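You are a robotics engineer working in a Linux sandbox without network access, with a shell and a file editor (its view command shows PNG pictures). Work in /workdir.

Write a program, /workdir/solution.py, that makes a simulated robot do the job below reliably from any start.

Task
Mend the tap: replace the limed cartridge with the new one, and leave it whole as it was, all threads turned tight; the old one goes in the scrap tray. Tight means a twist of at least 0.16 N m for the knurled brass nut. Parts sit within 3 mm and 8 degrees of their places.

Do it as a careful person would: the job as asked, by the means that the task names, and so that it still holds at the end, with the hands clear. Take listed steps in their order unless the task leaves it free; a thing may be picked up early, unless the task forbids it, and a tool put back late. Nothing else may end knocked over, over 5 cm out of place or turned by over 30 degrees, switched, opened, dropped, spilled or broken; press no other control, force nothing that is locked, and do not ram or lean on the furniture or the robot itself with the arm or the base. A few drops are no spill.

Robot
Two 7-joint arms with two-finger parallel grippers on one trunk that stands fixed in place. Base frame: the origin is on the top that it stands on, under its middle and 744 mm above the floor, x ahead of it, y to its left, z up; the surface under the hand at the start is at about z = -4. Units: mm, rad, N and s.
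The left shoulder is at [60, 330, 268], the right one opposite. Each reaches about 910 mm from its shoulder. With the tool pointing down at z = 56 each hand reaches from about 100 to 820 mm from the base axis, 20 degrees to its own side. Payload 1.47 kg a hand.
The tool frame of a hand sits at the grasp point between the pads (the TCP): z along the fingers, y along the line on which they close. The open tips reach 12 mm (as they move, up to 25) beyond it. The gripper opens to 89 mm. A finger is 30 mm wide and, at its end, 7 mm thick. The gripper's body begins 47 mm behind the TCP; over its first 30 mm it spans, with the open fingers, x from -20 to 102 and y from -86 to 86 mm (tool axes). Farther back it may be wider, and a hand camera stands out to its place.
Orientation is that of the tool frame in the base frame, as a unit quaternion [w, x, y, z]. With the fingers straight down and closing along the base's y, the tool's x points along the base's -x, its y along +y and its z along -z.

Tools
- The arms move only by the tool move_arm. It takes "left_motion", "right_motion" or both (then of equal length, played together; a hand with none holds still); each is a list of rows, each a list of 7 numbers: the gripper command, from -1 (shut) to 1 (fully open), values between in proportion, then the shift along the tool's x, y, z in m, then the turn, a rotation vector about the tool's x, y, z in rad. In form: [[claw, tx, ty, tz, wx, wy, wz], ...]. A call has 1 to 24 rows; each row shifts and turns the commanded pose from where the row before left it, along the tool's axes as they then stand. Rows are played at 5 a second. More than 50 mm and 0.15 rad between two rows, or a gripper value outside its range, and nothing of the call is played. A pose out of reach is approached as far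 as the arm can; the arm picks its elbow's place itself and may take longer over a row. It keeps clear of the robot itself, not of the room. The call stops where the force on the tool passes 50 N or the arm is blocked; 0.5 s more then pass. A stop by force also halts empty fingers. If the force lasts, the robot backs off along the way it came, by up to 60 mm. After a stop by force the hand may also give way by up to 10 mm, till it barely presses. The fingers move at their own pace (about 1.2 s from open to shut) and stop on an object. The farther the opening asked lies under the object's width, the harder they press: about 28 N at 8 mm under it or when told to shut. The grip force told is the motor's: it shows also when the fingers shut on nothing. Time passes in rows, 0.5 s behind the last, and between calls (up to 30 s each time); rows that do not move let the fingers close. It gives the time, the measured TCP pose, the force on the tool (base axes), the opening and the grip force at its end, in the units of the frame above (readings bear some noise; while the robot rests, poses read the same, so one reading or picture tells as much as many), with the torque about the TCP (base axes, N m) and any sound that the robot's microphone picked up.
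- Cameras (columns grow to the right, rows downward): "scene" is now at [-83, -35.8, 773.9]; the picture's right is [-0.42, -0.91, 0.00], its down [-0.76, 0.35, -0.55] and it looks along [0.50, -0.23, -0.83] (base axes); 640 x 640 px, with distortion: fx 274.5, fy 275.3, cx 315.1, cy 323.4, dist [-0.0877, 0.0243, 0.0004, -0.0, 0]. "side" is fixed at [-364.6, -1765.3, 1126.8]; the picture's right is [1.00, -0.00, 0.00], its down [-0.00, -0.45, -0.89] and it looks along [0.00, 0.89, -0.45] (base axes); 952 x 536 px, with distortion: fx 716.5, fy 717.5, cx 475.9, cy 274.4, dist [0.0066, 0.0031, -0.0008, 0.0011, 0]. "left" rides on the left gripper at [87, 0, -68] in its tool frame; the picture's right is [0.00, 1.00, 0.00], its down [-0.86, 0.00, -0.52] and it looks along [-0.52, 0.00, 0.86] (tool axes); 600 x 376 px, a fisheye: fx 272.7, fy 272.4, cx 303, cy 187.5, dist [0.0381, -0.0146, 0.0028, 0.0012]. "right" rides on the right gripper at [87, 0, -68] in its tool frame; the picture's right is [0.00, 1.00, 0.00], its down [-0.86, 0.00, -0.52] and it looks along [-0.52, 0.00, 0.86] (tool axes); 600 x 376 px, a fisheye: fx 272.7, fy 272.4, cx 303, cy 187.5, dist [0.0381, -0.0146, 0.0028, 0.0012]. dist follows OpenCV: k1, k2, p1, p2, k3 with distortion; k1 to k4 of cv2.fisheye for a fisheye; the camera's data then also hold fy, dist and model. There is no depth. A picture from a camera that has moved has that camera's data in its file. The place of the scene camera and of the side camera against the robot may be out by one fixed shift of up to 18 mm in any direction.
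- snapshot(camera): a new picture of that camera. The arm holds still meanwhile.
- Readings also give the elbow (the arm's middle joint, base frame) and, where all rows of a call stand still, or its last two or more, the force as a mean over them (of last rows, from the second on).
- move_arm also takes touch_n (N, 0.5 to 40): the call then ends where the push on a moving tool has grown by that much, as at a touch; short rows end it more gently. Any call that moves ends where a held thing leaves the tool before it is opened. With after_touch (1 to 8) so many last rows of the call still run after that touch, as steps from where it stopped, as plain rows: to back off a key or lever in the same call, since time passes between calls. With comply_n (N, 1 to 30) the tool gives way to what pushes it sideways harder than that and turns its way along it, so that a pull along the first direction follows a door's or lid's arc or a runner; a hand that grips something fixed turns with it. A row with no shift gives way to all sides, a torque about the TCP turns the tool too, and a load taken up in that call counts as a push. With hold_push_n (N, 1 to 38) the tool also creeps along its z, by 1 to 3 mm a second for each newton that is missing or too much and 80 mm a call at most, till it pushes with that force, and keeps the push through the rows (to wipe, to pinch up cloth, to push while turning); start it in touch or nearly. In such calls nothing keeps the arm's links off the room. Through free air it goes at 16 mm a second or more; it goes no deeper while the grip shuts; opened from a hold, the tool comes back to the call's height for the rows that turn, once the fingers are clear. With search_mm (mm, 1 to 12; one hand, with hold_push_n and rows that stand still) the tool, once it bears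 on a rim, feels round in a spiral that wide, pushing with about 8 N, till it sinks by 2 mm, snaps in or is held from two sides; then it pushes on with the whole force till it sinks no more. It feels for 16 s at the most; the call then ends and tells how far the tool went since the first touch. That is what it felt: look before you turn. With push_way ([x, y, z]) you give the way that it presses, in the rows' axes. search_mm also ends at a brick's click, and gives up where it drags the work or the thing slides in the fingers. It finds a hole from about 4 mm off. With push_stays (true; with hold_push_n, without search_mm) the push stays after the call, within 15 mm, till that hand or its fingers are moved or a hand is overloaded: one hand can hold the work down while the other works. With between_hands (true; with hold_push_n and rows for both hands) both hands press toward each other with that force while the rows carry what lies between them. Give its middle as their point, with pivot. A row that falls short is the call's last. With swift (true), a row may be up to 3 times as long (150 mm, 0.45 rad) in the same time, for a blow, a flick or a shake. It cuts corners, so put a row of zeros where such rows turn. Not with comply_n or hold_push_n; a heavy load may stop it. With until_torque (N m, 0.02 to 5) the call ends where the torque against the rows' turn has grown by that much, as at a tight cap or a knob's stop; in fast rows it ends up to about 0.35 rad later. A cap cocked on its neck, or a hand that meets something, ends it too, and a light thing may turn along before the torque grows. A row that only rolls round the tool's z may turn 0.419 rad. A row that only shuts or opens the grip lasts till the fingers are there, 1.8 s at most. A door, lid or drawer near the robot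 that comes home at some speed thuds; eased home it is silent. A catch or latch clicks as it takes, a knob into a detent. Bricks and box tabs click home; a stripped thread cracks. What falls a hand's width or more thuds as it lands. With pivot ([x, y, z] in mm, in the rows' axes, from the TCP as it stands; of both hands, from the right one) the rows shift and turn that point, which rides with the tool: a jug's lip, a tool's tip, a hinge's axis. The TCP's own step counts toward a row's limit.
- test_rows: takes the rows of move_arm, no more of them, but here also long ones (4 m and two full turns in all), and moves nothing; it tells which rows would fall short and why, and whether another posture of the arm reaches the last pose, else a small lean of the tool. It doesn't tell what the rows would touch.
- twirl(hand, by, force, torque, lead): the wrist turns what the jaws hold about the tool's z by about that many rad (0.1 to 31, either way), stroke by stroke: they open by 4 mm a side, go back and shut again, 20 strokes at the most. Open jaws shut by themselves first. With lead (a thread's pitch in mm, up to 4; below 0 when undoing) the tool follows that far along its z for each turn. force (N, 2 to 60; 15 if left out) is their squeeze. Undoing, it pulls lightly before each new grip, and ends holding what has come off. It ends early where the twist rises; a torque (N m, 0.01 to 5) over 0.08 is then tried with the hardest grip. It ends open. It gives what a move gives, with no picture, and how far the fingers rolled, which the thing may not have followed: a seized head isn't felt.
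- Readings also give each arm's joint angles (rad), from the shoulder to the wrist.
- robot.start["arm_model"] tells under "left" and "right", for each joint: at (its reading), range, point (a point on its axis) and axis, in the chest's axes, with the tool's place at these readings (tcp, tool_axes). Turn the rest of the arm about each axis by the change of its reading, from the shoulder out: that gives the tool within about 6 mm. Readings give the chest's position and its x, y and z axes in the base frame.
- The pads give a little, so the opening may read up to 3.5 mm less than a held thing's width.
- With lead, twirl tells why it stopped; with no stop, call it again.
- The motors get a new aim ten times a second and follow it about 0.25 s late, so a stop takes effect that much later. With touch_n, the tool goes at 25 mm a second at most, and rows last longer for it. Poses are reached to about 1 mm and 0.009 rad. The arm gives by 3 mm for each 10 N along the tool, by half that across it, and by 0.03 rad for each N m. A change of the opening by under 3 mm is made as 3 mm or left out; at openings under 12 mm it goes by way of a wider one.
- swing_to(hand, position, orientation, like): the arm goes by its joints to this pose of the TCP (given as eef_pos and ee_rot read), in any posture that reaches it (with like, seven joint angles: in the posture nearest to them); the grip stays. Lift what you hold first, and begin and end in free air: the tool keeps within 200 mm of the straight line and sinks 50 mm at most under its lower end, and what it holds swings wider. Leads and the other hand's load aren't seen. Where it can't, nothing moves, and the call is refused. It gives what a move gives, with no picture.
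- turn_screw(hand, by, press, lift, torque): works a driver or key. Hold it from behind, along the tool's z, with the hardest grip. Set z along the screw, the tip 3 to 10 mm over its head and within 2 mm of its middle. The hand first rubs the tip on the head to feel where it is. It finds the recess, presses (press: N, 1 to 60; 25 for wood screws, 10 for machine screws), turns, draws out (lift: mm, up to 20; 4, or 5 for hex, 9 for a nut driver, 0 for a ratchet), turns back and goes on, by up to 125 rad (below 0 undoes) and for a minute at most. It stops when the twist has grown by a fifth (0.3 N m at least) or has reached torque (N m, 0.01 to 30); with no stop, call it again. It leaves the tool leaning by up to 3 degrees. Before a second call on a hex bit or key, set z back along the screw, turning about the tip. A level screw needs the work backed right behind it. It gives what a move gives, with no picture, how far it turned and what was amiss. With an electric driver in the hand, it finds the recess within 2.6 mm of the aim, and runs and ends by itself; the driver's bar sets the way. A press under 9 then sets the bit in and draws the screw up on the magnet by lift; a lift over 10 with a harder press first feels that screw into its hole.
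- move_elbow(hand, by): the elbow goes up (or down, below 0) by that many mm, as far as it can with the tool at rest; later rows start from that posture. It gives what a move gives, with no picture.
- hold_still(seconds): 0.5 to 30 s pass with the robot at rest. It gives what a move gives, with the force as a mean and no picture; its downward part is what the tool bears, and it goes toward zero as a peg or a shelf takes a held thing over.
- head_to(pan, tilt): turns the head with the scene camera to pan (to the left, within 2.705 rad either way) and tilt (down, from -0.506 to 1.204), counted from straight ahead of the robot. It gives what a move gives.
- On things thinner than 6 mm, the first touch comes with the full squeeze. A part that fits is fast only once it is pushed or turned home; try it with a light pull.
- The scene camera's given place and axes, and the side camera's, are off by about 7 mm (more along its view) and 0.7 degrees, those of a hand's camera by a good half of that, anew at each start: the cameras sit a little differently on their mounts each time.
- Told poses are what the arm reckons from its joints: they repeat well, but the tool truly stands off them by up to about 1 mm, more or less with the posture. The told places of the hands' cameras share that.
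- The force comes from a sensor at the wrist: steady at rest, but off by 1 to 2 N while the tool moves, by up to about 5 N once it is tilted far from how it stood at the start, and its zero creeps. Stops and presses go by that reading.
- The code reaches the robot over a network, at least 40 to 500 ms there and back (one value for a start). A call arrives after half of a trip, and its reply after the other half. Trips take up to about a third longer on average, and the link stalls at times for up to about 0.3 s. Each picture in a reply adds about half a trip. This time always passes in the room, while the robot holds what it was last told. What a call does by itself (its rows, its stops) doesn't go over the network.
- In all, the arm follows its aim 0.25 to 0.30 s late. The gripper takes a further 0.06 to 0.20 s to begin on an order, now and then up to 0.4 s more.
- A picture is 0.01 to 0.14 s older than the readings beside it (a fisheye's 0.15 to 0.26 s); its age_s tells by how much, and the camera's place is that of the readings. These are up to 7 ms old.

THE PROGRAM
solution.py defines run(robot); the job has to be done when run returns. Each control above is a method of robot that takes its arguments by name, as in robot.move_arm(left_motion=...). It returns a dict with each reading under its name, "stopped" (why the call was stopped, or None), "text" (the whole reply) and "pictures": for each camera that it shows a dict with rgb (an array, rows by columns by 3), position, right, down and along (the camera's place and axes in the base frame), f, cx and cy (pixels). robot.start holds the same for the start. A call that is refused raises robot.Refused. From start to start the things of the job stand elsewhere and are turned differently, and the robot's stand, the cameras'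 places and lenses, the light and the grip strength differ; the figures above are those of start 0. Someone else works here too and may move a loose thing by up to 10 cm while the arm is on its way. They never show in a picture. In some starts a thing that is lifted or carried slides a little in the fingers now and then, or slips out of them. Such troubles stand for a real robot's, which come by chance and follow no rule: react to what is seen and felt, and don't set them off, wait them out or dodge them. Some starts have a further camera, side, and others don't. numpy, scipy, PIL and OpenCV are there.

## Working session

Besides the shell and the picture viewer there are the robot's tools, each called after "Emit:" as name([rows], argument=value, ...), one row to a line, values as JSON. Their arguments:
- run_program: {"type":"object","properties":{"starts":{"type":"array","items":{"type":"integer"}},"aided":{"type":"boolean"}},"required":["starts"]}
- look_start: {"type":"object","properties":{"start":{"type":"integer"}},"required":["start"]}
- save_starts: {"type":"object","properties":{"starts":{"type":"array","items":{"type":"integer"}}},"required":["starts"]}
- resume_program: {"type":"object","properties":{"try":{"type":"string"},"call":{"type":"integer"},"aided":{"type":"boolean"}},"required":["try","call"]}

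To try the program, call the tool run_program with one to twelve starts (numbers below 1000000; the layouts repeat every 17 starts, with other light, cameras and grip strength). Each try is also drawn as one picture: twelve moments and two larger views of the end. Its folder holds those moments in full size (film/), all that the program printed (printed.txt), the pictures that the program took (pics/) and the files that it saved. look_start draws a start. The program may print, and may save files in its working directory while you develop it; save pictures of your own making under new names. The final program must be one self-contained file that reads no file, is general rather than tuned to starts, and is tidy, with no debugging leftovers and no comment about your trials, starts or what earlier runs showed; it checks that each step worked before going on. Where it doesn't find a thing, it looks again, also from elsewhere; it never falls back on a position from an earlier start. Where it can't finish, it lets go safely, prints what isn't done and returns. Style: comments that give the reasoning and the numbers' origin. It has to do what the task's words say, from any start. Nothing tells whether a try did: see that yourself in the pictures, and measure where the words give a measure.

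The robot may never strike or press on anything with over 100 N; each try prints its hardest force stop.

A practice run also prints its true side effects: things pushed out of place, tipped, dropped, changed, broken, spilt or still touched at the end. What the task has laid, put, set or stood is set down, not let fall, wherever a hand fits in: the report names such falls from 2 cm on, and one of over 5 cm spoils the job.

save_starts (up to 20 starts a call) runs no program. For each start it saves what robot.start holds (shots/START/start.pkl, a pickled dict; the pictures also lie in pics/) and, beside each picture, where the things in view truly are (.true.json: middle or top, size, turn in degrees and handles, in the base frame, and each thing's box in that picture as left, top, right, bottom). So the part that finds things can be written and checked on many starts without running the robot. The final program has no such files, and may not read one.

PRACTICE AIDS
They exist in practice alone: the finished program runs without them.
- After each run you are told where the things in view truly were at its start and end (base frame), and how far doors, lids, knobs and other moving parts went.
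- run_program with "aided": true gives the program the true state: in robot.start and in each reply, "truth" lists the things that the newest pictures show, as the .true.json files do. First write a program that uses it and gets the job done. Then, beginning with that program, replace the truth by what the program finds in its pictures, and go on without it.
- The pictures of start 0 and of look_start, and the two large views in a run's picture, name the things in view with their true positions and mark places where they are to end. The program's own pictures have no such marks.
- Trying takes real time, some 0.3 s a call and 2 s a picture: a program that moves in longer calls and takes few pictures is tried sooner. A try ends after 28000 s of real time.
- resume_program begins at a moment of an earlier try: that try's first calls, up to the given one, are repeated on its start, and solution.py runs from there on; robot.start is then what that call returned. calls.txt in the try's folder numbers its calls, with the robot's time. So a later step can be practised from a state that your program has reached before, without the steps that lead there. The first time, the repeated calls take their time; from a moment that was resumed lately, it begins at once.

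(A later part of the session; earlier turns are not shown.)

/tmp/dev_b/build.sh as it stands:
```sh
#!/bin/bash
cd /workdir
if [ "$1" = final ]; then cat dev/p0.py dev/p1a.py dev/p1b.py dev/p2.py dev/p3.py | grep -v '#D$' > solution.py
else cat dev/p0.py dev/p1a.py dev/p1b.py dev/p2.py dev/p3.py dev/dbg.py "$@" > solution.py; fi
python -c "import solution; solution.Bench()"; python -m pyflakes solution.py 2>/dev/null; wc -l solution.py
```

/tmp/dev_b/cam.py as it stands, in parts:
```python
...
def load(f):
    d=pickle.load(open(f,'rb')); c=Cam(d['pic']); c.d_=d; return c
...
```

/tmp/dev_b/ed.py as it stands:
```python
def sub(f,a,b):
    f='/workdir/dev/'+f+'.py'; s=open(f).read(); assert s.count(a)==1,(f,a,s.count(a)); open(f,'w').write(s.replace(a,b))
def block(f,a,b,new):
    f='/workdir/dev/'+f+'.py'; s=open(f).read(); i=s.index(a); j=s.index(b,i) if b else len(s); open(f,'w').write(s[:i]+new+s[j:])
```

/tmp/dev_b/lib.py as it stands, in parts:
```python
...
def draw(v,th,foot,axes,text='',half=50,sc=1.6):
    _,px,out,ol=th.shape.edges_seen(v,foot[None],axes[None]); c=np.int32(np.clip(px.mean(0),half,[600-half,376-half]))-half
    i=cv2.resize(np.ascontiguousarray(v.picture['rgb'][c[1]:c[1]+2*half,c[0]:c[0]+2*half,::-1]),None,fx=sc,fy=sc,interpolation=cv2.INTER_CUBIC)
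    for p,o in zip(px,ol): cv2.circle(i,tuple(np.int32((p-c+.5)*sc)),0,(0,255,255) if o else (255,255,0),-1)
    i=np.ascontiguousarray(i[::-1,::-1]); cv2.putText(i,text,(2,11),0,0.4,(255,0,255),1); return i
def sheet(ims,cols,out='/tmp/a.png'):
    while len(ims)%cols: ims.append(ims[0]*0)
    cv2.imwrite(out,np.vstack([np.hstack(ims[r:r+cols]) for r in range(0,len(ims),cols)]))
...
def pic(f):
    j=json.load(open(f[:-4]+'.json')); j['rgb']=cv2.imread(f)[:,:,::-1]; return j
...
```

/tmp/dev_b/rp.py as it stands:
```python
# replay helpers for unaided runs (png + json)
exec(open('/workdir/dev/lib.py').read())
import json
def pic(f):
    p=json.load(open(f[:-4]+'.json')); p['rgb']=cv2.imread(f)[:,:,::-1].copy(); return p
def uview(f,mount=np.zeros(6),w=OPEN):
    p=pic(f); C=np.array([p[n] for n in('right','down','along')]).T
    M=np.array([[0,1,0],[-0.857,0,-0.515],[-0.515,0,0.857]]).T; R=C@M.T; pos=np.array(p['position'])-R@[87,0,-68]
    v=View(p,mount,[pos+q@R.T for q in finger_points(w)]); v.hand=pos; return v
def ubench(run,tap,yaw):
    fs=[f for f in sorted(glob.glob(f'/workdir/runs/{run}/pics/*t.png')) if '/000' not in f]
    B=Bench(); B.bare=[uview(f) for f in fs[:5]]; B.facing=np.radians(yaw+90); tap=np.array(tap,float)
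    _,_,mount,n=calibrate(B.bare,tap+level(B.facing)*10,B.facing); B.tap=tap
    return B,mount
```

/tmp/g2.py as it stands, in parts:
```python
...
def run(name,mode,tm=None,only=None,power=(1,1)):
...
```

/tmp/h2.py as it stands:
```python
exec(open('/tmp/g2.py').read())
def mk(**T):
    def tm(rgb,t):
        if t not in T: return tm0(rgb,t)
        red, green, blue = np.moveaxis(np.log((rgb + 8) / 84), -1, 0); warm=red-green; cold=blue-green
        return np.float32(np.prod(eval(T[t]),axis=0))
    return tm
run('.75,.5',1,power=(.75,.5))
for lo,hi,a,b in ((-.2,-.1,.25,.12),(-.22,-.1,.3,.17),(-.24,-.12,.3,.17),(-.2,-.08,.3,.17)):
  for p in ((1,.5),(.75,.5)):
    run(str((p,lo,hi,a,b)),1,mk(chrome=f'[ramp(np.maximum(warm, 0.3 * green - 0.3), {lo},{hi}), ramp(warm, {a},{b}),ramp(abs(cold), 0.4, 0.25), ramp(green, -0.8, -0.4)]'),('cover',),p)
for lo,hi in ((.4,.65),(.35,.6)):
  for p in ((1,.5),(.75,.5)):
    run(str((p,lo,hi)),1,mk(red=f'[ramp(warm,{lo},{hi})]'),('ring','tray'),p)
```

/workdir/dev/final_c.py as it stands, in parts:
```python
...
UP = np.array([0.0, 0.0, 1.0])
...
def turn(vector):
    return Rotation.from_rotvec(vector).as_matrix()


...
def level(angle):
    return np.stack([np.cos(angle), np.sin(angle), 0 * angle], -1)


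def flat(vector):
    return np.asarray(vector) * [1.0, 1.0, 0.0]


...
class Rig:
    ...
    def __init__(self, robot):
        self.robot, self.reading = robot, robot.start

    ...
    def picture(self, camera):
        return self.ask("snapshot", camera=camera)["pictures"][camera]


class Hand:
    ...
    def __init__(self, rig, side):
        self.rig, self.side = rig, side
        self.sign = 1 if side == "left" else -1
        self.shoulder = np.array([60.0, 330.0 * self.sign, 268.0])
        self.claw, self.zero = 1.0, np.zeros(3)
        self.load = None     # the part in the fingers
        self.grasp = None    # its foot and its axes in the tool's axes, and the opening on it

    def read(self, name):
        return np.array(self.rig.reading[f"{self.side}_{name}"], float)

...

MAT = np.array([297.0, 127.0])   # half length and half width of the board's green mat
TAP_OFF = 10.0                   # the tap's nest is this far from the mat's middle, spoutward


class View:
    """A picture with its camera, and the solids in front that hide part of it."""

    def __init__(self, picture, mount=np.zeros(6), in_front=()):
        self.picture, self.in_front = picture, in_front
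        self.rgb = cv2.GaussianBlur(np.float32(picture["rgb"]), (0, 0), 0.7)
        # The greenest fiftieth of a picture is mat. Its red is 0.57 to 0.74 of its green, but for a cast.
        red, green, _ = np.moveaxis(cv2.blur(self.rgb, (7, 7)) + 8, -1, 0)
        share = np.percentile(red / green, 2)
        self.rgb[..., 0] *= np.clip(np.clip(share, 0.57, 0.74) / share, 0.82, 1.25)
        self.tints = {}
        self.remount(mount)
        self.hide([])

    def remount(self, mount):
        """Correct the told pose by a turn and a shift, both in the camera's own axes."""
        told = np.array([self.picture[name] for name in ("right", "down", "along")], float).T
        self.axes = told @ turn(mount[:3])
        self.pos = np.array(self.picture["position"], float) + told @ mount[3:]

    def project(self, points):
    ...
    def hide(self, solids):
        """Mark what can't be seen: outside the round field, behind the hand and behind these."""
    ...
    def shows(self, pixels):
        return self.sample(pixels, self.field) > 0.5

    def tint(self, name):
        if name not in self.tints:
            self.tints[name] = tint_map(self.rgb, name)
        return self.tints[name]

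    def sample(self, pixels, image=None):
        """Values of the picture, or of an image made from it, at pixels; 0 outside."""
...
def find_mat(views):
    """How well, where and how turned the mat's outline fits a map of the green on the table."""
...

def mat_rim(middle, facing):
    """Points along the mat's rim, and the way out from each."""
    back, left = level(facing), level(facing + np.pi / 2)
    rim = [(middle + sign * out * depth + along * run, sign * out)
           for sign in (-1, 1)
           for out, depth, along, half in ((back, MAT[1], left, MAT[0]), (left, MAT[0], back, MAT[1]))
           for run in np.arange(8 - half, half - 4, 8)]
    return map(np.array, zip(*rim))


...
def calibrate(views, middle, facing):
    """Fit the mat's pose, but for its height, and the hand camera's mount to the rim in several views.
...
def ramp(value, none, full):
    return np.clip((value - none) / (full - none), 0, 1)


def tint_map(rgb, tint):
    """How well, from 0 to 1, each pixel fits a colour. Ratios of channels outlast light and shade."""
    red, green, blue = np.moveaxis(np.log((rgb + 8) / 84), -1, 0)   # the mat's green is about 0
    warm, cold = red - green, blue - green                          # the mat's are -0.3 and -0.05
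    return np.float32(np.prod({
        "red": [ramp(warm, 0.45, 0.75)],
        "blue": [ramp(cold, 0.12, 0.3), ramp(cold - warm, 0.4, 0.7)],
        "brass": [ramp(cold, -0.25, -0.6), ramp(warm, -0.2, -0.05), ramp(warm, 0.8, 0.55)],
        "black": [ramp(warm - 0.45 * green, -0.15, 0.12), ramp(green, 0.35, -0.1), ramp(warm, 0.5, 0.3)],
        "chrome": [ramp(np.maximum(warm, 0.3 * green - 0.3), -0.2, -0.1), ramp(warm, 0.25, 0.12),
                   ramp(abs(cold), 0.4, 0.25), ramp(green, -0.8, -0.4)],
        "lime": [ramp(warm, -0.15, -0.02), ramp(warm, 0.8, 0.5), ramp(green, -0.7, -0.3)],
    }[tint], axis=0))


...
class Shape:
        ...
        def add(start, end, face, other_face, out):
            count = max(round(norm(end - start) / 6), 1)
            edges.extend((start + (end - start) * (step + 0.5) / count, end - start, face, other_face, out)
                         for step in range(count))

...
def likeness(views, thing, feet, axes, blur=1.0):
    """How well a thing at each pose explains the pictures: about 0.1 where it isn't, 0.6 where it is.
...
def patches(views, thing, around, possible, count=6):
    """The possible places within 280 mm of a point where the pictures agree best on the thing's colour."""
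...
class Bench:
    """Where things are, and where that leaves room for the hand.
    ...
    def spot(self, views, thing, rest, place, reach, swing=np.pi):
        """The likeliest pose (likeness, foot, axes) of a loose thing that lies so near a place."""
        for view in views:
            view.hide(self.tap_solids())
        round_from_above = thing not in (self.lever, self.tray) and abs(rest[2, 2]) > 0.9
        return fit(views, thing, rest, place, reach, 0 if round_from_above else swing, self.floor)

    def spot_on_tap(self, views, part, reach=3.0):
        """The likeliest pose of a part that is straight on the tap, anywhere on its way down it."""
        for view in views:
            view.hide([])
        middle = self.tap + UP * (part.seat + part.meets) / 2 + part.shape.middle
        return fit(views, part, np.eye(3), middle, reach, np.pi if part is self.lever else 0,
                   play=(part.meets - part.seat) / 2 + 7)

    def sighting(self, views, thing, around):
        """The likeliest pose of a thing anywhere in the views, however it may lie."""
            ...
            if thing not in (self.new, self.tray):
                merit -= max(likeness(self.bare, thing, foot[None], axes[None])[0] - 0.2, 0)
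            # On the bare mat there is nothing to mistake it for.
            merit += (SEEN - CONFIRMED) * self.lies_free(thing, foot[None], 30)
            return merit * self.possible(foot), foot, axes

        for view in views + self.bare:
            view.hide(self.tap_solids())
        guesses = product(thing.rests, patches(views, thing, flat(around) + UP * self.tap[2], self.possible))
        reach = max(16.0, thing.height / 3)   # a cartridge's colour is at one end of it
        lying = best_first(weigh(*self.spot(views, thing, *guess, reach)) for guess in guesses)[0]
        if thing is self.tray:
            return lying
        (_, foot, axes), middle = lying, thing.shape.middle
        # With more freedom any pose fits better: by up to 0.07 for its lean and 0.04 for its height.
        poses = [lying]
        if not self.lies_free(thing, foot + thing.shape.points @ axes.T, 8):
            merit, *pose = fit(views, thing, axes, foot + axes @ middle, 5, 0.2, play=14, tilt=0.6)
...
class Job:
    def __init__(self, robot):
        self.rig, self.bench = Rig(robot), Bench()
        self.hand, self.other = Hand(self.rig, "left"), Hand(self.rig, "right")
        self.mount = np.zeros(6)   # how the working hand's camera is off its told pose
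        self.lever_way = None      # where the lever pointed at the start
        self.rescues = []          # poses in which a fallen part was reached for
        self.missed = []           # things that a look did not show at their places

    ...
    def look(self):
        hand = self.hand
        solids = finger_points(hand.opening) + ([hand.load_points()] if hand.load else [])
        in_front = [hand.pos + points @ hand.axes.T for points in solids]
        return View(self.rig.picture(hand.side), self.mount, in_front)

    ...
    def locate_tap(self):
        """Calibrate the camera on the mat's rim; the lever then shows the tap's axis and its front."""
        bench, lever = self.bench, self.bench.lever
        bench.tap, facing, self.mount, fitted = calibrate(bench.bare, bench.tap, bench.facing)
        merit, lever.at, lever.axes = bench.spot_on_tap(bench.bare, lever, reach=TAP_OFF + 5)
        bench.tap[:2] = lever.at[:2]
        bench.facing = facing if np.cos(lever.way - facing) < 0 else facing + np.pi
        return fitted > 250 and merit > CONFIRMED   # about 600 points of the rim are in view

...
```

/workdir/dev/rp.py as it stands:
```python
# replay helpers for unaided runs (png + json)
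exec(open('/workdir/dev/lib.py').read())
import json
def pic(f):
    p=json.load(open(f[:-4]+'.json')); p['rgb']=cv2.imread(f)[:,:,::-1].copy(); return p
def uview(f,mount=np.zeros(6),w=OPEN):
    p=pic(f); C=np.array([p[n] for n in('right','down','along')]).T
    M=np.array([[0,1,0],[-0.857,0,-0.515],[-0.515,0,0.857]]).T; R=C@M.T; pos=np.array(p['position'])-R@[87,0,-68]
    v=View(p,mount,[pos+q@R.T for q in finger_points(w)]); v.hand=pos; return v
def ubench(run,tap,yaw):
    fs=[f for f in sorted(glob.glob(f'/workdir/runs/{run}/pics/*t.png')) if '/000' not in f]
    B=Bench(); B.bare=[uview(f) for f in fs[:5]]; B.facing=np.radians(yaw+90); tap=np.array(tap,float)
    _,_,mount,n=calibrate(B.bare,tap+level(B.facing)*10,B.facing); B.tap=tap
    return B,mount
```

View /tmp/a.png

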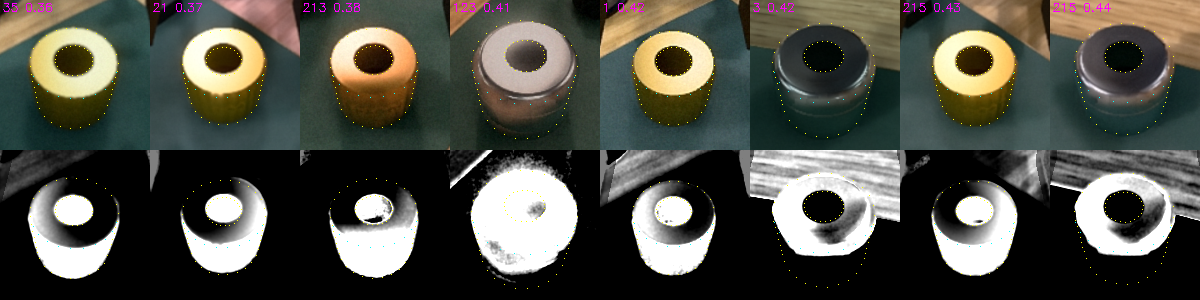

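```bash
cd /workdir; cat > /tmp/h3.py <<'E'
exec(open('/tmp/h2.py').read().split("run('.75")[0])
for g0,a in ((.7,1),(.5,.7),(.8,1)):
    run(str((g0,a)),1,mk(brass=f'[ramp(cold - {a}*np.maximum(green - {g0}, 0), -0.25, -0.6), ramp(warm, -0.2, -0.05), ramp(warm, 0.8, 0.55)]'),('nut',),power=(.7,.7))
for p in ((.45,-.15,.12),(.45,-.18,.1),(.4,-.18,.1),(.5,-.15,.12)):
    run(str(p),1,mk(black=f'[ramp(warm - {p[0]} * green, {p[1]}, {p[2]}), ramp(green, 0.35, -0.1), ramp(warm, 0.5, 0.3)]'),('lever',),power=(.7,.7))
E
python /tmp/h3.py; cat dev/dbg.py | head -60; tail -5 dev/p1a.py
```

```text
(0.7, 1)
  nut    84 0.49 0.54 0.61 0.72 [(0.49, '213'), (0.5, '21'), (0.53, '18'), (0.54, '215')]
(0.5, 0.7)
  nut    84 0.51 0.58 0.62 0.72 [(0.51, '21'), (0.53, '213'), (0.56, '212'), (0.57, '19')]
(0.8, 1)
  nut    84 0.44 0.49 0.61 0.72 [(0.44, '213'), (0.46, '21'), (0.48, '18'), (0.48, '35')]
(0.45, -0.15, 0.12)
  lever  78 0.47 0.57 0.64 0.68 [(0.47, '212'), (0.47, '9'), (0.49, '212'), (0.55, '5022')]
(0.45, -0.18, 0.1)
  lever  78 0.49 0.57 0.64 0.69 [(0.49, '212'), (0.51, '212'), (0.51, '9'), (0.56, '5022')]
(0.4, -0.18, 0.1)
  lever  78 0.44 0.57 0.64 0.67 [(0.44, '212'), (0.46, '212'), (0.48, '9'), (0.56, '5022')]
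(0.5, -0.15, 0.12)
  lever  78 0.50 0.57 0.65 0.70 [(0.5, '9'), (0.51, '212'), (0.53, '212'), (0.55, '5022')]

# ======== development only
import pickle, time
NAMES={'lever':'lever','cover':'cover','nut':'brass nut','ring':'pressure ring','limed cartridge':'limed cartridge','new cartridge':'new cartridge','tray':'scrap tray','scrap tray':'scrap tray','body':'tap body'}
def T(o,name):
    for t in o.get('truth') or []:
        if NAMES[name] in t['name'] and 'centre' in t and 'goal' not in t['name']: return t
def say(s,t='',*parts):
    x=''; o=s.rig.reading
    for n in parts:
        n=getattr(n,'name',n); q=T(o,n)
        if q: x+=f" | {n} {q['centre']} y{q['yaw']} t{q['tilt']} in {(s.axes.T@(q['centre']-s.pos)).round(1).tolist()}"
    print(t,'t',o['time'],s.side[0],s.pos.tolist(),'yaw',round(np.degrees(yaw_of(s.axes))),'F',s.force.round(1).tolist(),'M',s.read('moment').tolist(),'w',s.opening,x,[l[:90] for l in o['text'].split('\n') if not l.startswith(('left','right','chest','head','time')) and 'as was asked' not in l])
Hand.say=say
_n=[0]; _last=[{}]
def seen(s,t,thing,merit,foot,axes):
    q=T(_last[0],thing.name); x=''
    if foot is None: return print(t,thing.name,'none')
    if q:
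        c=foot+axes@[29.5*(thing.name=='lever'),0,thing.height/2]
        x=f"err {(c-q['centre']).round(1).tolist()} truetilt {q['tilt']}"+(f" dyaw {np.degrees(wrap(heading(axes[:,0])-np.radians(q['yaw']-90))):.1f}" if thing.name=='lever' else '')
    print(t,thing.name,'pic',_n[0],f'merit {merit:.2f}',foot.round(1).tolist(),'tilt',round(np.degrees(np.arccos(np.clip(axes[2,2],-1,1)))),x)
Hand.seen=seen
if 'Job' in globals():
    _init=Job.__init__
    class Spy:
        def __init__(s,r,job): s.r,s.job=r,job
        def __getattr__(s,n): return getattr(s.r,n)
        def snapshot(s,camera):
            o=s.r.snapshot(camera=camera); _n[0]+=1; j=s.job; h=j.hand; B=j.bench
            old={t['name']:t for t in _last[0].get('truth') or [] if 'centre' in t}; old.update({t['name']:t for t in o.get('truth') or [] if 'centre' in t}); _last[0]={'truth':list(old.values())}
            pickle.dump({'pic':o['pictures'][camera],'truth':o.get('truth'),'p':h.pos,'R':h.axes,'w':h.opening,'side':h.side,'mount':j.mount,'tap':B.tap,'facing':B.facing,'things':[(t.at,t.axes) for t in B.things],'load':h.load and h.load_points()},open(f'{_n[0]:03d}.pkl','wb'))
            return o
    def init(s,robot): _init(s,Spy(robot,s)); globals()['JOB']=s
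    Job.__init__=init
_play=Hand.play
def play(s,rows,**k):
    try: return _play(s,rows,**k)
    finally:
        if any(w in s.rig.reading['text'] for w in ('leant','heard','left the','slip')): s.say('  EVENT')
Hand.play=play
_do=Rig.do
def do(s,control,**k):
    _do(s,control,**k); o=s.reading
    with open('joints.txt','a') as f: print(repr((control,o['time'],*[[list(map(float,o[f'{a}_{n}'])) for n in ('joint angles','elbow','eef_pos')] for a in ('left','right')])),file=f)
Rig.do=do
        state = least_squares(misses, state, x_scale=spread, args=(edges, reach)).x
    fitted = np.sum(abs(misses(state, edges, 4)) < np.arctan(0.5))
    return np.array([*state[6:8], middle[2]]), state[8], state[:6], fitted
```

```bash
cd /workdir; cat > /tmp/e.py <<'E'
exec(open('dev/ed.py').read())
sub('p1a','''MAT = np.array([297.0, 127.0])   # half length and half width of the board's green mat
TAP_OFF = 10.0                   # the tap's nest is this far from the mat's middle, spoutward
''','''MAT = np.array([297.0, 127.0])     # half length and half width of the board's green mat
MAT_RGB = np.array([57, 76, 72])   # its colour in a hand camera that has no cast
TAP_OFF = 10.0                     # the tap's nest is this far from the mat's middle, spoutward
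''')
block('p1a','    def __init__(self, picture, mount','    def remount','''    def __init__(self, picture, mount=np.zeros(6), in_front=(), gains=None):
        self.picture, self.in_front = picture, in_front
        self.raw = cv2.GaussianBlur(np.float32(picture["rgb"]), (0, 0), 0.7)
        self.balance(self.rough_gains() if gains is None else gains)
        self.remount(mount)
        self.hide([])

    def rough_gains(self):
        """The greenest fiftieth of a picture is mat. Its red is 0.57 to 0.74 of its green, but for a cast."""
        red, green, _ = np.moveaxis(cv2.blur(self.raw, (7, 7)) + 8, -1, 0)
        share = np.percentile(red / green, 2)
        return [np.clip(np.clip(share, 0.57, 0.74) / share, 0.82, 1.25), 1, 1]

    def balance(self, gains):
        """Take out the cast of camera and light by a gain each for red, green and blue."""
        self.rgb, self.tints = self.raw * np.float32(gains), {}

''')
sub('p1a','''def mat_rim(middle, facing):''','''def mat_gains(views, middle, facing):
    """Gains that take the mat 0.7 of the way to its usual colour; the rest is its own shade and sheen."""
    points = middle + np.array([[*(share * MAT[::-1]), 0] for share in product(np.linspace(-1, 1, 30), repeat=2)]
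                               ) @ turn(UP * facing).T
    colours = [view.sample(view.project(points), view.raw)[view.shows(view.project(points))] for view in views]
    return (MAT_RGB / np.median(np.vstack([MAT_RGB, *colours]) + 0.1, axis=0)) ** 0.7


def mat_rim(middle, facing):''')
block('p1a','    points = middle + np.array([[*(share','\n\n\ndef mat_rim','''    ticks = np.linspace(-1, 1, 30)[:, None]
    grid = middle + ticks[:, None] * MAT[1] * level(facing) + ticks * MAT[0] * level(facing + np.pi / 2)
    pixels = [view.project(grid) for view in views]
    colours = [view.sample(spots, view.raw)[view.shows(spots)] for view, spots in zip(views, pixels)]
    return (MAT_RGB / np.median(np.vstack([MAT_RGB, *colours]), axis=0).clip(1)) ** 0.7''')
sub('p1b','''        "red": [ramp(warm, 0.45, 0.75)],''','''        "red": [ramp(warm, 0.35, 0.6)],''')
sub('p1b','''ramp(cold, -0.25, -0.6), ramp(warm, -0.2''','''ramp(cold - glare, -0.25, -0.6), ramp(warm, -0.2''')
sub('p1b','''    warm, cold = red - green, blue - green                          # the mat's are -0.3 and -0.05
''','''    warm, cold = red - green, blue - green                          # the mat's are -0.3 and -0.05
    glare = np.maximum(green - 0.7, 0)                              # which bleaches a metal
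''')
sub('p1b','warm - 0.45 * green','warm - 0.5 * green')
sub('p1b','ramp(warm, 0.25, 0.12)','ramp(warm, 0.3, 0.17)')
sub('p2','''        guesses = product(thing.rests, patches(views, thing, flat(around) + UP * self.tap[2], self.possible))
''','''        places = list(patches(views, thing, flat(around) + UP * self.tap[2], self.possible))
        guesses = product(thing.rests, places if thing.at is None else places + [thing.middle])
''')
sub('p3','''        self.lever_way = None      #''','''        self.gains = None          # that take out its colour cast
        self.lever_way = None      #''')
sub('p3','self.mount, in_front)','self.mount, in_front, self.gains)')
sub('p3','''        bench, lever = self.bench, self.bench.lever
        bench.tap, facing''','''        bench, lever = self.bench, self.bench.lever
        self.gains = mat_gains(bench.bare, bench.tap, bench.facing)
        for view in bench.bare:
            view.balance(self.gains)
        bench.tap, facing''')
sub('p3',"""Calibrate the camera on the mat's rim; the lever then shows the tap's axis and its front.""","""Calibrate the camera on the mat; the lever then shows the tap's axis and its front.""")
E
cp dev/lib.py dev/old/lib_c.py; mkdir -p dev/old/c; cp dev/p*.py dev/old/c/; python /tmp/e.py; dev/build.sh; cp dev/final_c.py solution.py
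cat >> dev/lib.py <<'E'
_G={}
def ld(f):
    d=pickle.load(open(f,'rb'))
    if isinstance(d,dict): d['dir']=os.path.dirname(f)
    return d
_mk,_ls=mkview,load_state
def gains_of(dd):
    if dd not in _G:
        try:
            S=[ld(f'{dd}/{i:03d}.pkl') for i in range(2,7)]; _G[dd]=mat_gains([_mk(d,np.zeros(6)) for d in S],S[0]['tap'],S[0]['facing'])
        except Exception: _G[dd]=None
    return _G[dd]
def mkview(d,mo):
    v=_mk(d,mo); g=gains_of(d['dir'])
    if g is not None: v.balance(g)
    return v
def load_state(f):
    d,B,v=_ls(f); g=gains_of(d['dir'])
    if g is not None: v.balance(g)
    return d,B,v
E
cat > /tmp/cal.py <<'E'
exec(open('/workdir/dev/rp.py').read())
import sys
seen=set(); R=[]
for dd in sorted(glob.glob('runs/0[34]*'))[::-1]:
    s=dd.split('start')[1]
    fs=[f for f in sorted(glob.glob(f'{dd}/pics/*.png')) if not f.split('/')[-1].startswith('000')]
    if s in seen or len(fs)<8 or 'scene' not in fs[0] or 'scene' in fs[1]: continue
    seen.add(s)
    if len(seen)%2!=int(sys.argv[1]): continue
    sh,mid,fa=find_mat([View(pic(fs[0]))]); out=[]
    for new in (0,1):
        V=[uview(f) for f in fs[1:6]]; g=mat_gains(V,mid,fa)
        if new:
            for v in V: v.balance(g)
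        B=Bench(); B.tap,B.facing,mo,n=calibrate(V,mid,fa); m,at,ax=B.spot_on_tap(V,B.lever,15); out.append((n,m,at))
    print(s,f'{sh:.2f}',g,out[0][0],out[1][0],'%.2f %.2f'%(out[0][1],out[1][1]),(out[1][2]-out[0][2]).round(1),flush=True)
E
(python /tmp/cal.py 0 > /tmp/c0 2>&1 & python /tmp/cal.py 1 > /tmp/c1 2>&1; wait); cat /tmp/c0 /tmp/c1
```

```text
1701 solution.py
310 0.75 [0.92 1.02 1.07] 731 735 0.59 0.61 [ 0.1 -0.3  0.1]
308 0.74 [1.18 1.11 1.01] 642 645 0.51 0.52 [ 0.2  0.  -0.3]
306 0.69 [0.85 0.82 0.83] 598 599 0.51 0.51 [-0.1 -0.   0.7]
304 0.69 [0.99 1.01 1.1 ] 458 461 0.57 0.58 [0.  0.  0.2]
302 0.69 [0.96 1.03 1.05] 734 737 0.58 0.58 [-0.2 -0.1  0.1]
300 0.77 [0.82 0.88 0.93] 614 615 0.57 0.55 [ 0.2 -0.  -0. ]
215 0.73 [0.77 0.84 0.83] 643 648 0.65 0.63 [ 0.1 -0.   0. ]
212 0.68 [1.05 0.97 1.01] 608 611 0.55 0.55 [0.1 0.1 0. ]
77160 0.73 [0.89 0.93 0.91] 714 714 0.60 0.59 [ 0.1 -0.4 -0. ]
480091 0.75 [0.91 0.88 0.97] 615 614 0.61 0.57 [ 0.  -0.1  0. ]
216 0.73 [1.17 1.16 1.17] 658 658 0.54 0.56 [-0.   0.7 -0.7]
123457 0.76 [1.24 1.26 1.33] 590 636 0.47 0.52 [-0.  -0.4 -0.8]
210 0.74 [1.09 1.12 1.18] 604 609 0.56 0.58 [-0.1  0.3 -0.2]
208 0.73 [0.94 1.01 1.02] 712 718 0.56 0.58 [-0.1  0.   0.2]
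206 0.73 [0.84 0.91 0.88] 613 616 0.60 0.58 [-0.1  0.1  0.1]
204 0.69 [1.12 1.21 1.18] 626 629 0.54 0.58 [ 0.2 -0.1  0.2]
202 0.69 [1.05 0.97 1.08] 565 549 0.49 0.49 [ 0.2  0.2 -0.5]
200 0.78 [0.97 0.98 1.02] 671 669 0.56 0.56 [-0.1  0.2  0.2]
5005 0.74 [0.74 0.8  0.79] 528 531 0.52 0.50 [-0.1 -0.4 -0.2]
5001 0.75 [1.1  1.08 1.06] 591 588 0.57 0.58 [-0.1  0.  -0.2]
109 0.75 [0.9  0.93 0.94] 686 687 0.56 0.55 [-0.   0.   0.1]
118 0.74 [0.93 0.99 1.07] 627 631 0.59 0.60 [-0.   0.   0.3]
116 0.76 [0.82 0.87 0.94] 688 691 0.60 0.60 [0.  0.1 0. ]
114 0.66 [0.82 0.91 1.  ] 662 663 0.52 0.53 [ 0.1 -0.   0.2]
112 0.77 [1.07 1.02 1.08] 669 669 0.62 0.62 [-0.  -0.1 -0.1]
110 0.58 [0.97 0.96 0.93] 394 393 0.15 0.15 [21.1  2.5  0.1]
48 0.76 [0.98 1.04 0.97] 664 668 0.53 0.53 [-0.1  0.1 -0.3]
45 0.73 [1.08 1.04 1.01] 623 623 0.58 0.59 [-0.  -0.1 -0.1]
39 0.75 [0.93 1.08 1.03] 539 611 0.51 0.54 [ 0.5 -0.1 -0. ]
36 0.72 [0.76 0.88 0.84] 531 629 0.53 0.53 [-0.2  0.1  0.2]
107 0.76 [1.03 1.06 1.09] 598 599 0.50 0.52 [0.  0.2 0.2]
105 0.64 [1.   0.93 0.95] 715 718 0.53 0.54 [0.1 0.3 0.8]
103 0.67 [0.96 1.02 0.97] 689 690 0.59 0.59 [ 0.1 -0.   0.2]
313 0.75 [0.84 0.91 0.89] 576 581 0.48 0.46 [-0.2 -0.3  0.2]
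309 0.72 [1.01 1.02 1.08] 539 539 0.56 0.56 [ 0.1  0.  -0. ]
307 0.64 [0.86 1.03 1.14] 416 494 0.49 0.53 [-0.3  0.1 -0.3]
305 0.73 [1.06 1.13 1.19] 594 598 0.53 0.57 [-0.  -0.1  0.2]
303 0.74 [0.98 1.03 0.97] 739 741 0.54 0.52 [ 0.2 -0.   0.4]
301 0.68 [0.92 1.02 1.04] 659 661 0.49 0.51 [ 0.1 -0.  -0.2]
58203 0.70 [0.75 0.86 0.93] 557 612 0.52 0.54 [ 0.  -0.1  0.2]
213 0.75 [0.89 1.07 1.15] 378 444 0.46 0.53 [-0.3 -0.   0.7]
90412 0.74 [0.95 1.03 1.1 ] 605 612 0.55 0.57 [-0.1 -0.1  0.1]
734562 0.74 [0.94 1.05 1.19] 640 644 0.50 0.52 [ 0.2 -0.2  0. ]
31417 0.64 [1.05 1.03 0.97] 702 704 0.56 0.55 [-0.1  0.   0. ]
214 0.70 [1.13 1.12 1.16] 688 701 0.57 0.60 [0.  0.  0.1]
211 0.70 [0.76 0.83 0.82] 534 537 0.57 0.55 [-0.   0.1  0.1]
209 0.77 [0.89 0.92 0.91] 614 615 0.53 0.52 [0.2 0.  0.2]
207 0.77 [1.13 1.03 1.02] 645 643 0.62 0.62 [ 0.1 -0.  -0.1]
205 0.65 [0.88 0.84 0.84] 624 625 0.60 0.58 [ 0.2  0.  -0. ]
203 0.73 [1.07 1.17 1.14] 544 588 0.47 0.53 [ 0.1  0.1 -0.1]
201 0.76 [1.09 1.13 1.14] 682 683 0.51 0.54 [-0.1 -0.2  0.1]
5022 0.71 [0.73 0.77 0.74] 623 622 0.50 0.51 [-0.   0.2  0.3]
5002 0.79 [1.02 1.03 1.01] 749 748 0.57 0.58 [-0.3 -0.2 -0.3]
29 0.75 [0.95 0.98 0.99] 577 579 0.59 0.59 [ 0.3  0.8 -0.4]
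123 0.74 [0.87 0.97 1.06] 679 717 0.55 0.56 [-0.1  0.  -0. ]
117 0.66 [1.05 1.04 1.02] 511 512 0.57 0.57 [-0.1  0.1  0.1]
115 0.76 [0.97 1.02 0.94] 581 581 0.53 0.51 [-0.1  0.1  0. ]
113 0.70 [0.97 0.99 1.  ] 651 652 0.59 0.59 [-0.1  0.1  0.1]
111 0.76 [1.1  1.09 1.  ] 645 644 0.58 0.59 [ 0.2  0.1 -0. ]
108 0.72 [1.05 1.12 1.16] 570 570 0.52 0.55 [ 0.   0.  -0.2]
47 0.75 [0.93 0.91 0.93] 716 716 0.56 0.56 [-0. -0.  0.]
40 0.74 [1.09 1.17 1.22] 660 668 0.49 0.56 [0.2 0.2 0. ]
38 0.74 [0.97 1.02 1.02] 666 662 0.55 0.57 [ 0.3 -0.3  0.1]
35 0.66 [1.   0.98 0.97] 595 594 0.51 0.52 [ 0.1 -0.2  0.3]
106 0.73 [0.91 0.95 0.92] 711 714 0.61 0.60 [ 0.1 -0.3  0. ]
104 0.71 [0.96 0.92 0.9 ] 635 635 0.55 0.54 [0.  0.1 0.1]
102 0.69 [0.85 0.84 0.83] 673 674 0.55 0.53 [ 0.  -0.   0.2]
```

```bash
cd /workdir; (timeout 560 python dev/sights.py '0[34]*' . 0 > /tmp/s0 2>&1 & timeout 560 python dev/sights.py '0[34]*' . 1 > /tmp/s1 2>&1; wait); cat /tmp/s0 /tmp/s1
```

```text
26 0
031_start36 11 cover 0.66 (was 0.64) [-0.  3. -5.] 0 10 [39. 68. 27.] 7s
031_start48 30 ring 0.70 (was 0.69) [-2. -0. -4.] 0 19 [ 20. -63.  10.] 5s
35 2
```

```bash
cd /workdir; (timeout 570 python dev/sights.py '02[5-9]' . 0 > /tmp/s0 2>&1 & timeout 570 python dev/sights.py '02[5-9]' . 1 > /tmp/s1 2>&1; wait); cat /tmp/s0 /tmp/s1
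```

```text
027_start12 17 nut 0.44 (was 0.44) [-1. -2. -6.] 180 166 [-76. 136.  23.] 4s
027_start4 15 cover 0.28 (was 0.30) [-424. 2491.  739.] 90 90 [  197. -2612.  -725.] 6s
```

```bash
cd /workdir; cat > /tmp/a.py <<'E'
exec(open('/workdir/dev/rp.py').read())
run='042_start307'; B,m=ubench(run,[249,-154,8.5],-80); G=mat_gains(B.bare,B.tap,B.facing); print(G)
for v in B.bare: v.balance(G)
ids=sorted(int(f.split('/')[-1].split('_')[0]) for f in glob.glob(f'runs/{run}/pics/*_right.png'))
i0=len(ids)-108; ims=[];t=[]
for s in [ids[i0-1:i0]]+list(zip(*[iter(ids[i0:i0+12])]*4)):
    V=[uview(f'runs/{run}/pics/{i:03d}_right.png',m) for i in s]
    for v in V: v.balance(G)
    mer,foot,ax=B.spot(V,B.cover,np.eye(3),np.array([275,34,30.]),8); print(s,round(mer,2),foot.round(),[round(float(likeness([v],B.cover,foot[None],ax[None])[0]),2) for v in V],'bare',likeness(B.bare,B.cover,foot[None],ax[None]))
    if len(s)>1: print('  ',[p.round()[:2].tolist() for p in patches(V,B.cover,flat(V[0].hand)+UP*B.tap[2],B.possible)],B.sighting(V,B.cover,V[0].hand)[:2])
    for v in V:
        if len(ims)<5:
            ims.append(draw(v,B.cover,foot,ax,'',60,1.8)); v.picture=dict(v.picture,rgb=np.uint8(np.dstack([v.tint('chrome')]*3)*255)); t.append(draw(v,B.cover,foot,ax,'',60,1.8))
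sheet(ims+t,5)
E
python /tmp/a.py
```

```text
[0.87 1.03 1.15]
[430] 0.53 [275.  34.   8.] [0.53] bare [0.03]
(436, 438, 440, 442) 0.68 [275.  35.   8.] [0.7, 0.68, 0.67, 0.68] bare [0.03]
   [[274.0, 34.0], [418.0, -14.0], [278.0, -114.0], [450.0, -102.0], [302.0, -150.0], [122.0, 146.0]] (np.float64(0.7623126028881154), array([275.1,  35.2,   8.5]))
(444, 446, 448, 450) 0.67 [275.  35.   8.] [0.62, 0.59, 0.8, 0.67] bare [0.03]
   [[278.0, 33.0], [270.0, -107.0], [410.0, -11.0], [430.0, -79.0], [30.0, -227.0], [446.0, -119.0]] (np.float64(0.7499195763417307), array([274.98,  34.78,   8.5 ]))
(453, 455, 457, 459) 0.09 [276.  32.   8.] [0.37, 0.0, 0.0, 0.0] bare [0.03]
   [[150.0, -346.0], [518.0, -474.0], [502.0, -414.0], [278.0, -466.0], [530.0, -558.0], [450.0, -186.0]] (np.float64(0.2812232881140619), array([ 250.06, -155.02,   74.31]))
```

```bash
cd /workdir; (python dev/falses.py 0 > /tmp/f0 2>&1 & python dev/falses.py 1 > /tmp/f1 2>&1; wait); cat /tmp/f0 /tmp/f1
```

```text
Still running in the background as job /tmp/bash_jobs.1000/2f6b743654be (pid 14701).
```

```bash
cd /workdir; cat dev/p0.py
```

```text
"""Mend the tap: swap its limed cartridge for the new one and put it together again.

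The hand that reaches the board best does all the work. Its camera, calibrated on the rim of the
board's mat, finds loose things; the tap's axis, the seats and the nut's tightness are felt.
Lever, cover, nut and ring come off and wait on the mat; they go back on in the reverse order.
A part that slips or is moved is sought, stood up if it fell, and taken again.

Lengths are in mm, angles in rad, forces in N. Heights on the tap count from the board's top.
Figures of the robot are from its data sheet; those of tap, board and tray are their measured sizes.
"""
from contextlib import suppress
from dataclasses import dataclass, field
from functools import partial
from itertools import dropwhile, product

import cv2
import numpy as np
from numpy.linalg import norm
from scipy.optimize import least_squares
from scipy.spatial.transform import Rotation

UP = np.array([0.0, 0.0, 1.0])
OPEN = 88.7          # the gripper's widest opening
GAPE = 18.0          # fingers pass a part 9 mm off on each side, three times the camera's error
WRIST = 247.0        # from the TCP back to the wrist's middle joint
NEAR = 270.0         # the least level distance from the shoulder at which that joint moves freely
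FAR = 680.0          # and the greatest
UPRIGHT = 480.0      # with the hand this far from the shoulder, the upper arm stands upright


class Trouble(Exception):
    """A step that did not work out."""


# ---------------------------------------------------------------- geometry

def turn(vector):
    return Rotation.from_rotvec(vector).as_matrix()


def rotvec(matrix):
    return Rotation.from_matrix(matrix).as_rotvec()


def unit(vector):
    return vector / (norm(vector, axis=-1, keepdims=True) + 1e-9)


def wrap(angle):
    return (angle + np.pi) % (2 * np.pi) - np.pi


def heading(vector):
    return np.arctan2(vector[1], vector[0])


def level(angle):
    return np.stack([np.cos(angle), np.sin(angle), 0 * angle], -1)


def flat(vector):
    return np.asarray(vector) * [1.0, 1.0, 0.0]


def lean(toward, angle):
    """The turn that tips an upright thing toward a heading."""
    return turn(level(toward + np.pi / 2) * angle)


def down(yaw, pitch=0.0):
    """Tool axes with the fingers down and the hand camera looking toward yaw; a pitch raises the camera."""
    return lean(yaw, pitch) @ turn(UP * yaw) @ np.diag([-1.0, 1.0, -1.0])


def yaw_of(axes):
    """Inverse of down(); a lean of the tool is left out."""
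    return np.arctan2(-axes[1, 0] - axes[0, 1], axes[1, 1] - axes[0, 0])


def apart(pose, other):
    """How far two poses of the tool differ, at the TCP or 60 mm from it."""
    return max(norm(pose[0] - other[0]), 60 * norm(rotvec(pose[1].T @ other[1])))


def tip_reach(opening):
    """How far the tips stand beyond the TCP: they swing on 55 mm links, from 12 mm to 25 mm."""
    return np.sqrt(55.0 ** 2 - (opening / 2 - 8.9) ** 2) - 30.0


def hand_points(opening):
    """Points, 25 mm apart at most, that fill the gripper and the wrist, in the tool's axes."""
    half, tip = opening / 2, tip_reach(opening)
    boxes = [((-15, 15), (half, half + 7), (tip, tip)),              # fingertip
             ((-15, 15), (half, half + 14), (tip - 38, tip - 20)),   # finger
             ((-18, 18), (half + 10, half + 40), (-47, -18)),        # its links
             ((-30, 38), (0, 56), (-150, -55)),                      # body
             ((45, 102), (0, 25), (-97, -47)),                       # camera
             ((-60, -60), (0, 30), (-110, -75)),                     # box opposite the camera
             ((-48, 48), (0, 48), (-290, -170))]                     # wrist
    points = np.array([point for box in boxes for point in product(
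        *(np.linspace(a, b, int(np.ceil((b - a) / 25)) + 1) for a, b in box))])
    return np.vstack([points, points * [1, -1, 1]])


def closing_points(width):
    """Those of a hand that is open around a part, and those of one that is shut on it."""
    return np.unique(np.vstack([hand_points(min(width + GAPE, OPEN)), hand_points(width)]), axis=0)


def finger_points(opening):
    """Those of hand_points() that the hand's own camera sees, for each finger."""
    return [side[(side[:, 2] >= -47) & (side[:, 0] < 20)] for side in np.split(hand_points(opening), 2)]


# ---------------------------------------------------------------- the arms

class Rig:
    """The robot and its newest readings."""

    def __init__(self, robot):
        self.robot, self.reading = robot, robot.start

    def ask(self, control, **arguments):
        try:
            return getattr(self.robot, control)(**arguments)
        except self.robot.Refused as refusal:
            raise Trouble(f"the robot refused {control}: {refusal}") from None

    def do(self, control, **arguments):
        self.reading = self.ask(control, **arguments)

    def picture(self, camera):
        return self.ask("snapshot", camera=camera)["pictures"][camera]


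class Hand:
    GIVE = np.array([0.15, 0.15, 0.3])   # mm per N with the tool down, from the data sheet

    def __init__(self, rig, side):
        self.rig, self.side = rig, side
        self.sign = 1 if side == "left" else -1
        self.shoulder = np.array([60.0, 330.0 * self.sign, 268.0])
        self.claw, self.zero = 1.0, np.zeros(3)
        self.load = None     # the part in the fingers
        self.grasp = None    # its foot and its axes in the tool's axes, and the opening on it

    def read(self, name):
        return np.array(self.rig.reading[f"{self.side}_{name}"], float)

    @property
    def pos(self):
        return self.read("eef_pos")

    @property
    def axes(self):
        return Rotation.from_quat(np.roll(self.read("ee_rot"), -1)).as_matrix()

    @property
    def force(self):
        return self.read("wrist_force") - self.zero

    @property
    def opening(self):
        return float(self.read("grip_width"))

    def tare(self):
        self.zero = self.read("wrist_force")

    def span(self, point):
        """Level distance of a point from the shoulder."""
        return norm(flat(point - self.shoulder), axis=-1)

    def easy_yaw(self, point):
        """The yaw at which the last joint is in the middle of its range over this point."""
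        return heading(self.shoulder - point)

    def yaws(self, point):
        """The yaws that the last joint allows over a point, eight to a quarter turn."""
        return self.easy_yaw(point) + np.arange(-11, 12) * np.pi / 16

    def twist(self, pos=None, axes=None):
        """About how far the last joint is from the middle of its range, now or at a pose."""
        if pos is not None:
            return wrap(yaw_of(axes) - self.easy_yaw(pos))
        joint = self.sign * self.read("joint angles")[6]
        return joint + wrap(self.twist(self.pos, self.axes) - joint)

    def suits(self, pos, axes):
        """Whether the arm is at ease in a low pose: the wrist in reach, ahead of the trunk, and bent.

        Leaning toward the shoulder by about 0.7 rad for each metre of span, the tool lines up with
        the forearm; the joints then swing round and the tool strays from its path.
        """
        wrist = pos - WRIST * axes[:, 2]
        toward = -axes[:, 2] @ level(self.easy_yaw(pos))
        return (NEAR - 40 < self.span(wrist) < FAR + 20 and wrist[0] > 130
                and toward < self.span(pos) / 2000)

    def wound_up(self):
        """Whether the upper arm has rolled by near a quarter turn, which swings the elbow out and down."""
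        return abs(self.read("joint angles")[2]) > 1.3

    def unwind(self):
        """With the upper arm upright, the first joint takes over the third's turn while the tool rests."""
        self.rig.do("move_elbow", hand=self.side, by=300)
        like = self.read("joint angles")
        like[[0, 2]] = like[0] + like[2], 0
        self.rig.do("swing_to", hand=self.side, position=self.pos.tolist(),
                    orientation=self.read("ee_rot").tolist(), like=like.tolist())

    def rows(self, poses, step=45.0, swing=0.14):
        """Rows, within their limits of 50 mm and 0.15 rad, along straight lines through poses.

        The tool turns the way that its last joint can, which need not be the shorter one.
        """
        pos, axes, twist, rows = self.pos, self.axes, self.twist(), []
        for goal, goal_axes in poses:
            spin = (self.twist(goal, goal_axes) - twist
                    + wrap(self.easy_yaw(goal) - self.easy_yaw(pos)))
            tilt = rotvec(axes.T @ turn(-spin * UP) @ goal_axes)
            count = int(max(norm(goal - pos) / step, (abs(spin) + norm(tilt)) / swing)) + 1
            frames = [turn(UP * spin * t) @ axes @ turn(tilt * t)
                      for t in np.linspace(0, 1, count + 1)]
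            rows += [self.row(a.T @ (goal - pos) / count, rotvec(a.T @ b))
                     for a, b in zip(frames, frames[1:])]
            pos, axes, twist = goal, goal_axes, self.twist(goal, goal_axes)
        return rows

    def row(self, shift=(0, 0, 0), spin=(0, 0, 0)):
        return [self.claw, *(float(s) / 1000 for s in shift), *map(float, spin)]

    def play(self, rows, **options):
        """Play rows; False if a stop that was asked for ended them. A load is checked each time."""
        for first in range(0, len(rows), 24):
            self.rig.do("move_arm", **{f"{self.side}_motion": rows[first:first + 24]}, **options)
            why = self.rig.reading["stopped"] or ""
            # Empty fingers get this stop too, on leaving a part that they pressed on.
            left = "left the tool" in why
            if self.load and (left or self.opening < self.grasp[2] - 3):
                raise Trouble(f"the {self.load.name} slipped in the fingers")
            if why and not (options or left):
                raise Trouble(f"the {self.side} arm was stopped: {why}")
            if why:
                return False
        return True

    def can_reach(self, poses):
        reply = self.rig.ask("test_rows", **{f"{self.side}_motion": self.rows(poses, 250, 0.6)[:24]})
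        return "every row is in reach" in reply["text"]

    def go(self, pos, axes=None, step=45.0, within=3.0):
        """Move through free air. A pose out of reach raises no stop, so the arrival is checked."""
        axes = self.axes if axes is None else axes
        for _ in range(3):
            self.play(self.rows([(pos, axes)], step))
            miss = apart((self.pos, self.axes), (pos, axes))
            if miss < within:
                return
        if miss > max(within, 3.0):
            raise Trouble(f"the {self.side} arm does not reach {pos.round()}")

    def creep(self, pos, axes):
        """Move where something might be in the way: slowly, and no farther than a light touch."""
        if not self.play(self.rows([(pos, axes)], 10), touch_n=7):   # a tilted sensor is off by up to 5 N
            self.shift(-self.axes[:, 2] * 12)
            raise Trouble("the hand met something on its way")
        if norm(self.pos - pos) > 0.8:
            self.go(pos, axes, within=0.8)

    def shift(self, by, step=45.0, **options):
        count = int(norm(by) / step) + 1
        return self.play([self.row(self.axes.T @ by / count)] * count, **options)

    def roll(self, angle, rise=0.0, step=0.4, **options):
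        """Turn about the tool's own axis, anticlockwise as seen from above."""
        count = int(abs(angle) / step) + 1
        return self.play([self.row(-UP * rise / count, -UP * angle / count)] * count, **options)

    def grip(self, opening):
        claw = float(np.clip(opening / OPEN * 2 - 1, -1, 1))
        if claw != self.claw:
            self.claw = claw
            self.play([self.row()])

    def take(self, part, width):
        """Shut the fingers on a part, which from then on rides with the hand."""
        self.grip(0)
        self.say('take', part) #D
        if abs(self.opening - width) > 5:   # the pads give by up to 3.5 mm
            raise Trouble(f"the fingers did not get hold of the {part.name}")
        self.grasp = ((part.at - self.pos) @ self.axes, self.axes.T @ part.axes, self.opening)
        self.load, part.at = part, None

    def release(self):
        part, self.load = self.load, None
        part.at, part.axes = self.pos + self.axes @ self.grasp[0], self.axes @ self.grasp[1]
        self.grip(self.grasp[2] + GAPE)

    def load_points(self):
        return self.grasp[0] + self.load.shape.points @ self.grasp[1].T

    def pos_to_set(self, place, axes):
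        """Where the TCP is when, with these tool axes, the load rests on a place."""
        foot, held, _ = self.grasp
        middle = axes @ (foot + held @ self.load.shape.middle)
        return place - flat(middle) - UP * (self.load_points() @ axes[2]).min()

    def touch_down(self, depth, step=1.5):
        """Sink till something bears; short rows keep the force after the stop's delay low."""
        self.tare()
        return not self.shift(-UP * depth, step, touch_n=2.5)   # a moving sensor is off by up to 2 N

    def relax(self):
        """Give way till the arm no longer strains against what it holds."""
        for _ in range(3):
            if norm(self.force) > 1.5:
                self.shift(self.force * self.GIVE)
```

```bash
cat /tmp/f0 /tmp/f1
```

```text
027_start7 49 ring 0.49 [ -95. -124.   19.] [659. -66.] limed cartridge 32
028_start10 24 limed cartridge 0.43 [ 99. 221.  39.] [316. 133.] chrome tap cover 15
028_start16 21 limed cartridge 0.44 [ 96. 132.  15.] [339.  50.] knurled brass nut 18
028_start16 57 ring 0.45 [  -2. -177.   18.] [ 247. -260.] limed cartridge 42
031_start35 14 limed cartridge 0.43 [-60. 236.  15.] [145.  66.] knurled brass nut 35
031_start35 28 ring 0.45 [  67. -196.   19.] [ 352. -334.] limed cartridge 40
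031_start35 44 limed cartridge 0.44 [-126. -122.   15.] [ 149. -298.] basin tap body 159
031_start38 22 limed cartridge 0.43 [-128.  -26.    3.] [174. -66.] basin tap body 106
027_start12 51 limed cartridge 0.42 [  95. -231.   15.] [ 363. -370.] knurled brass nut 17
027_start9 18 lever 0.46 [-115.  -54.   16.] [318. 259.] scrap tray 93
028_start7 30 ring 0.44 [ -71. -214.   18.] [748. -38.] limed cartridge 24
```

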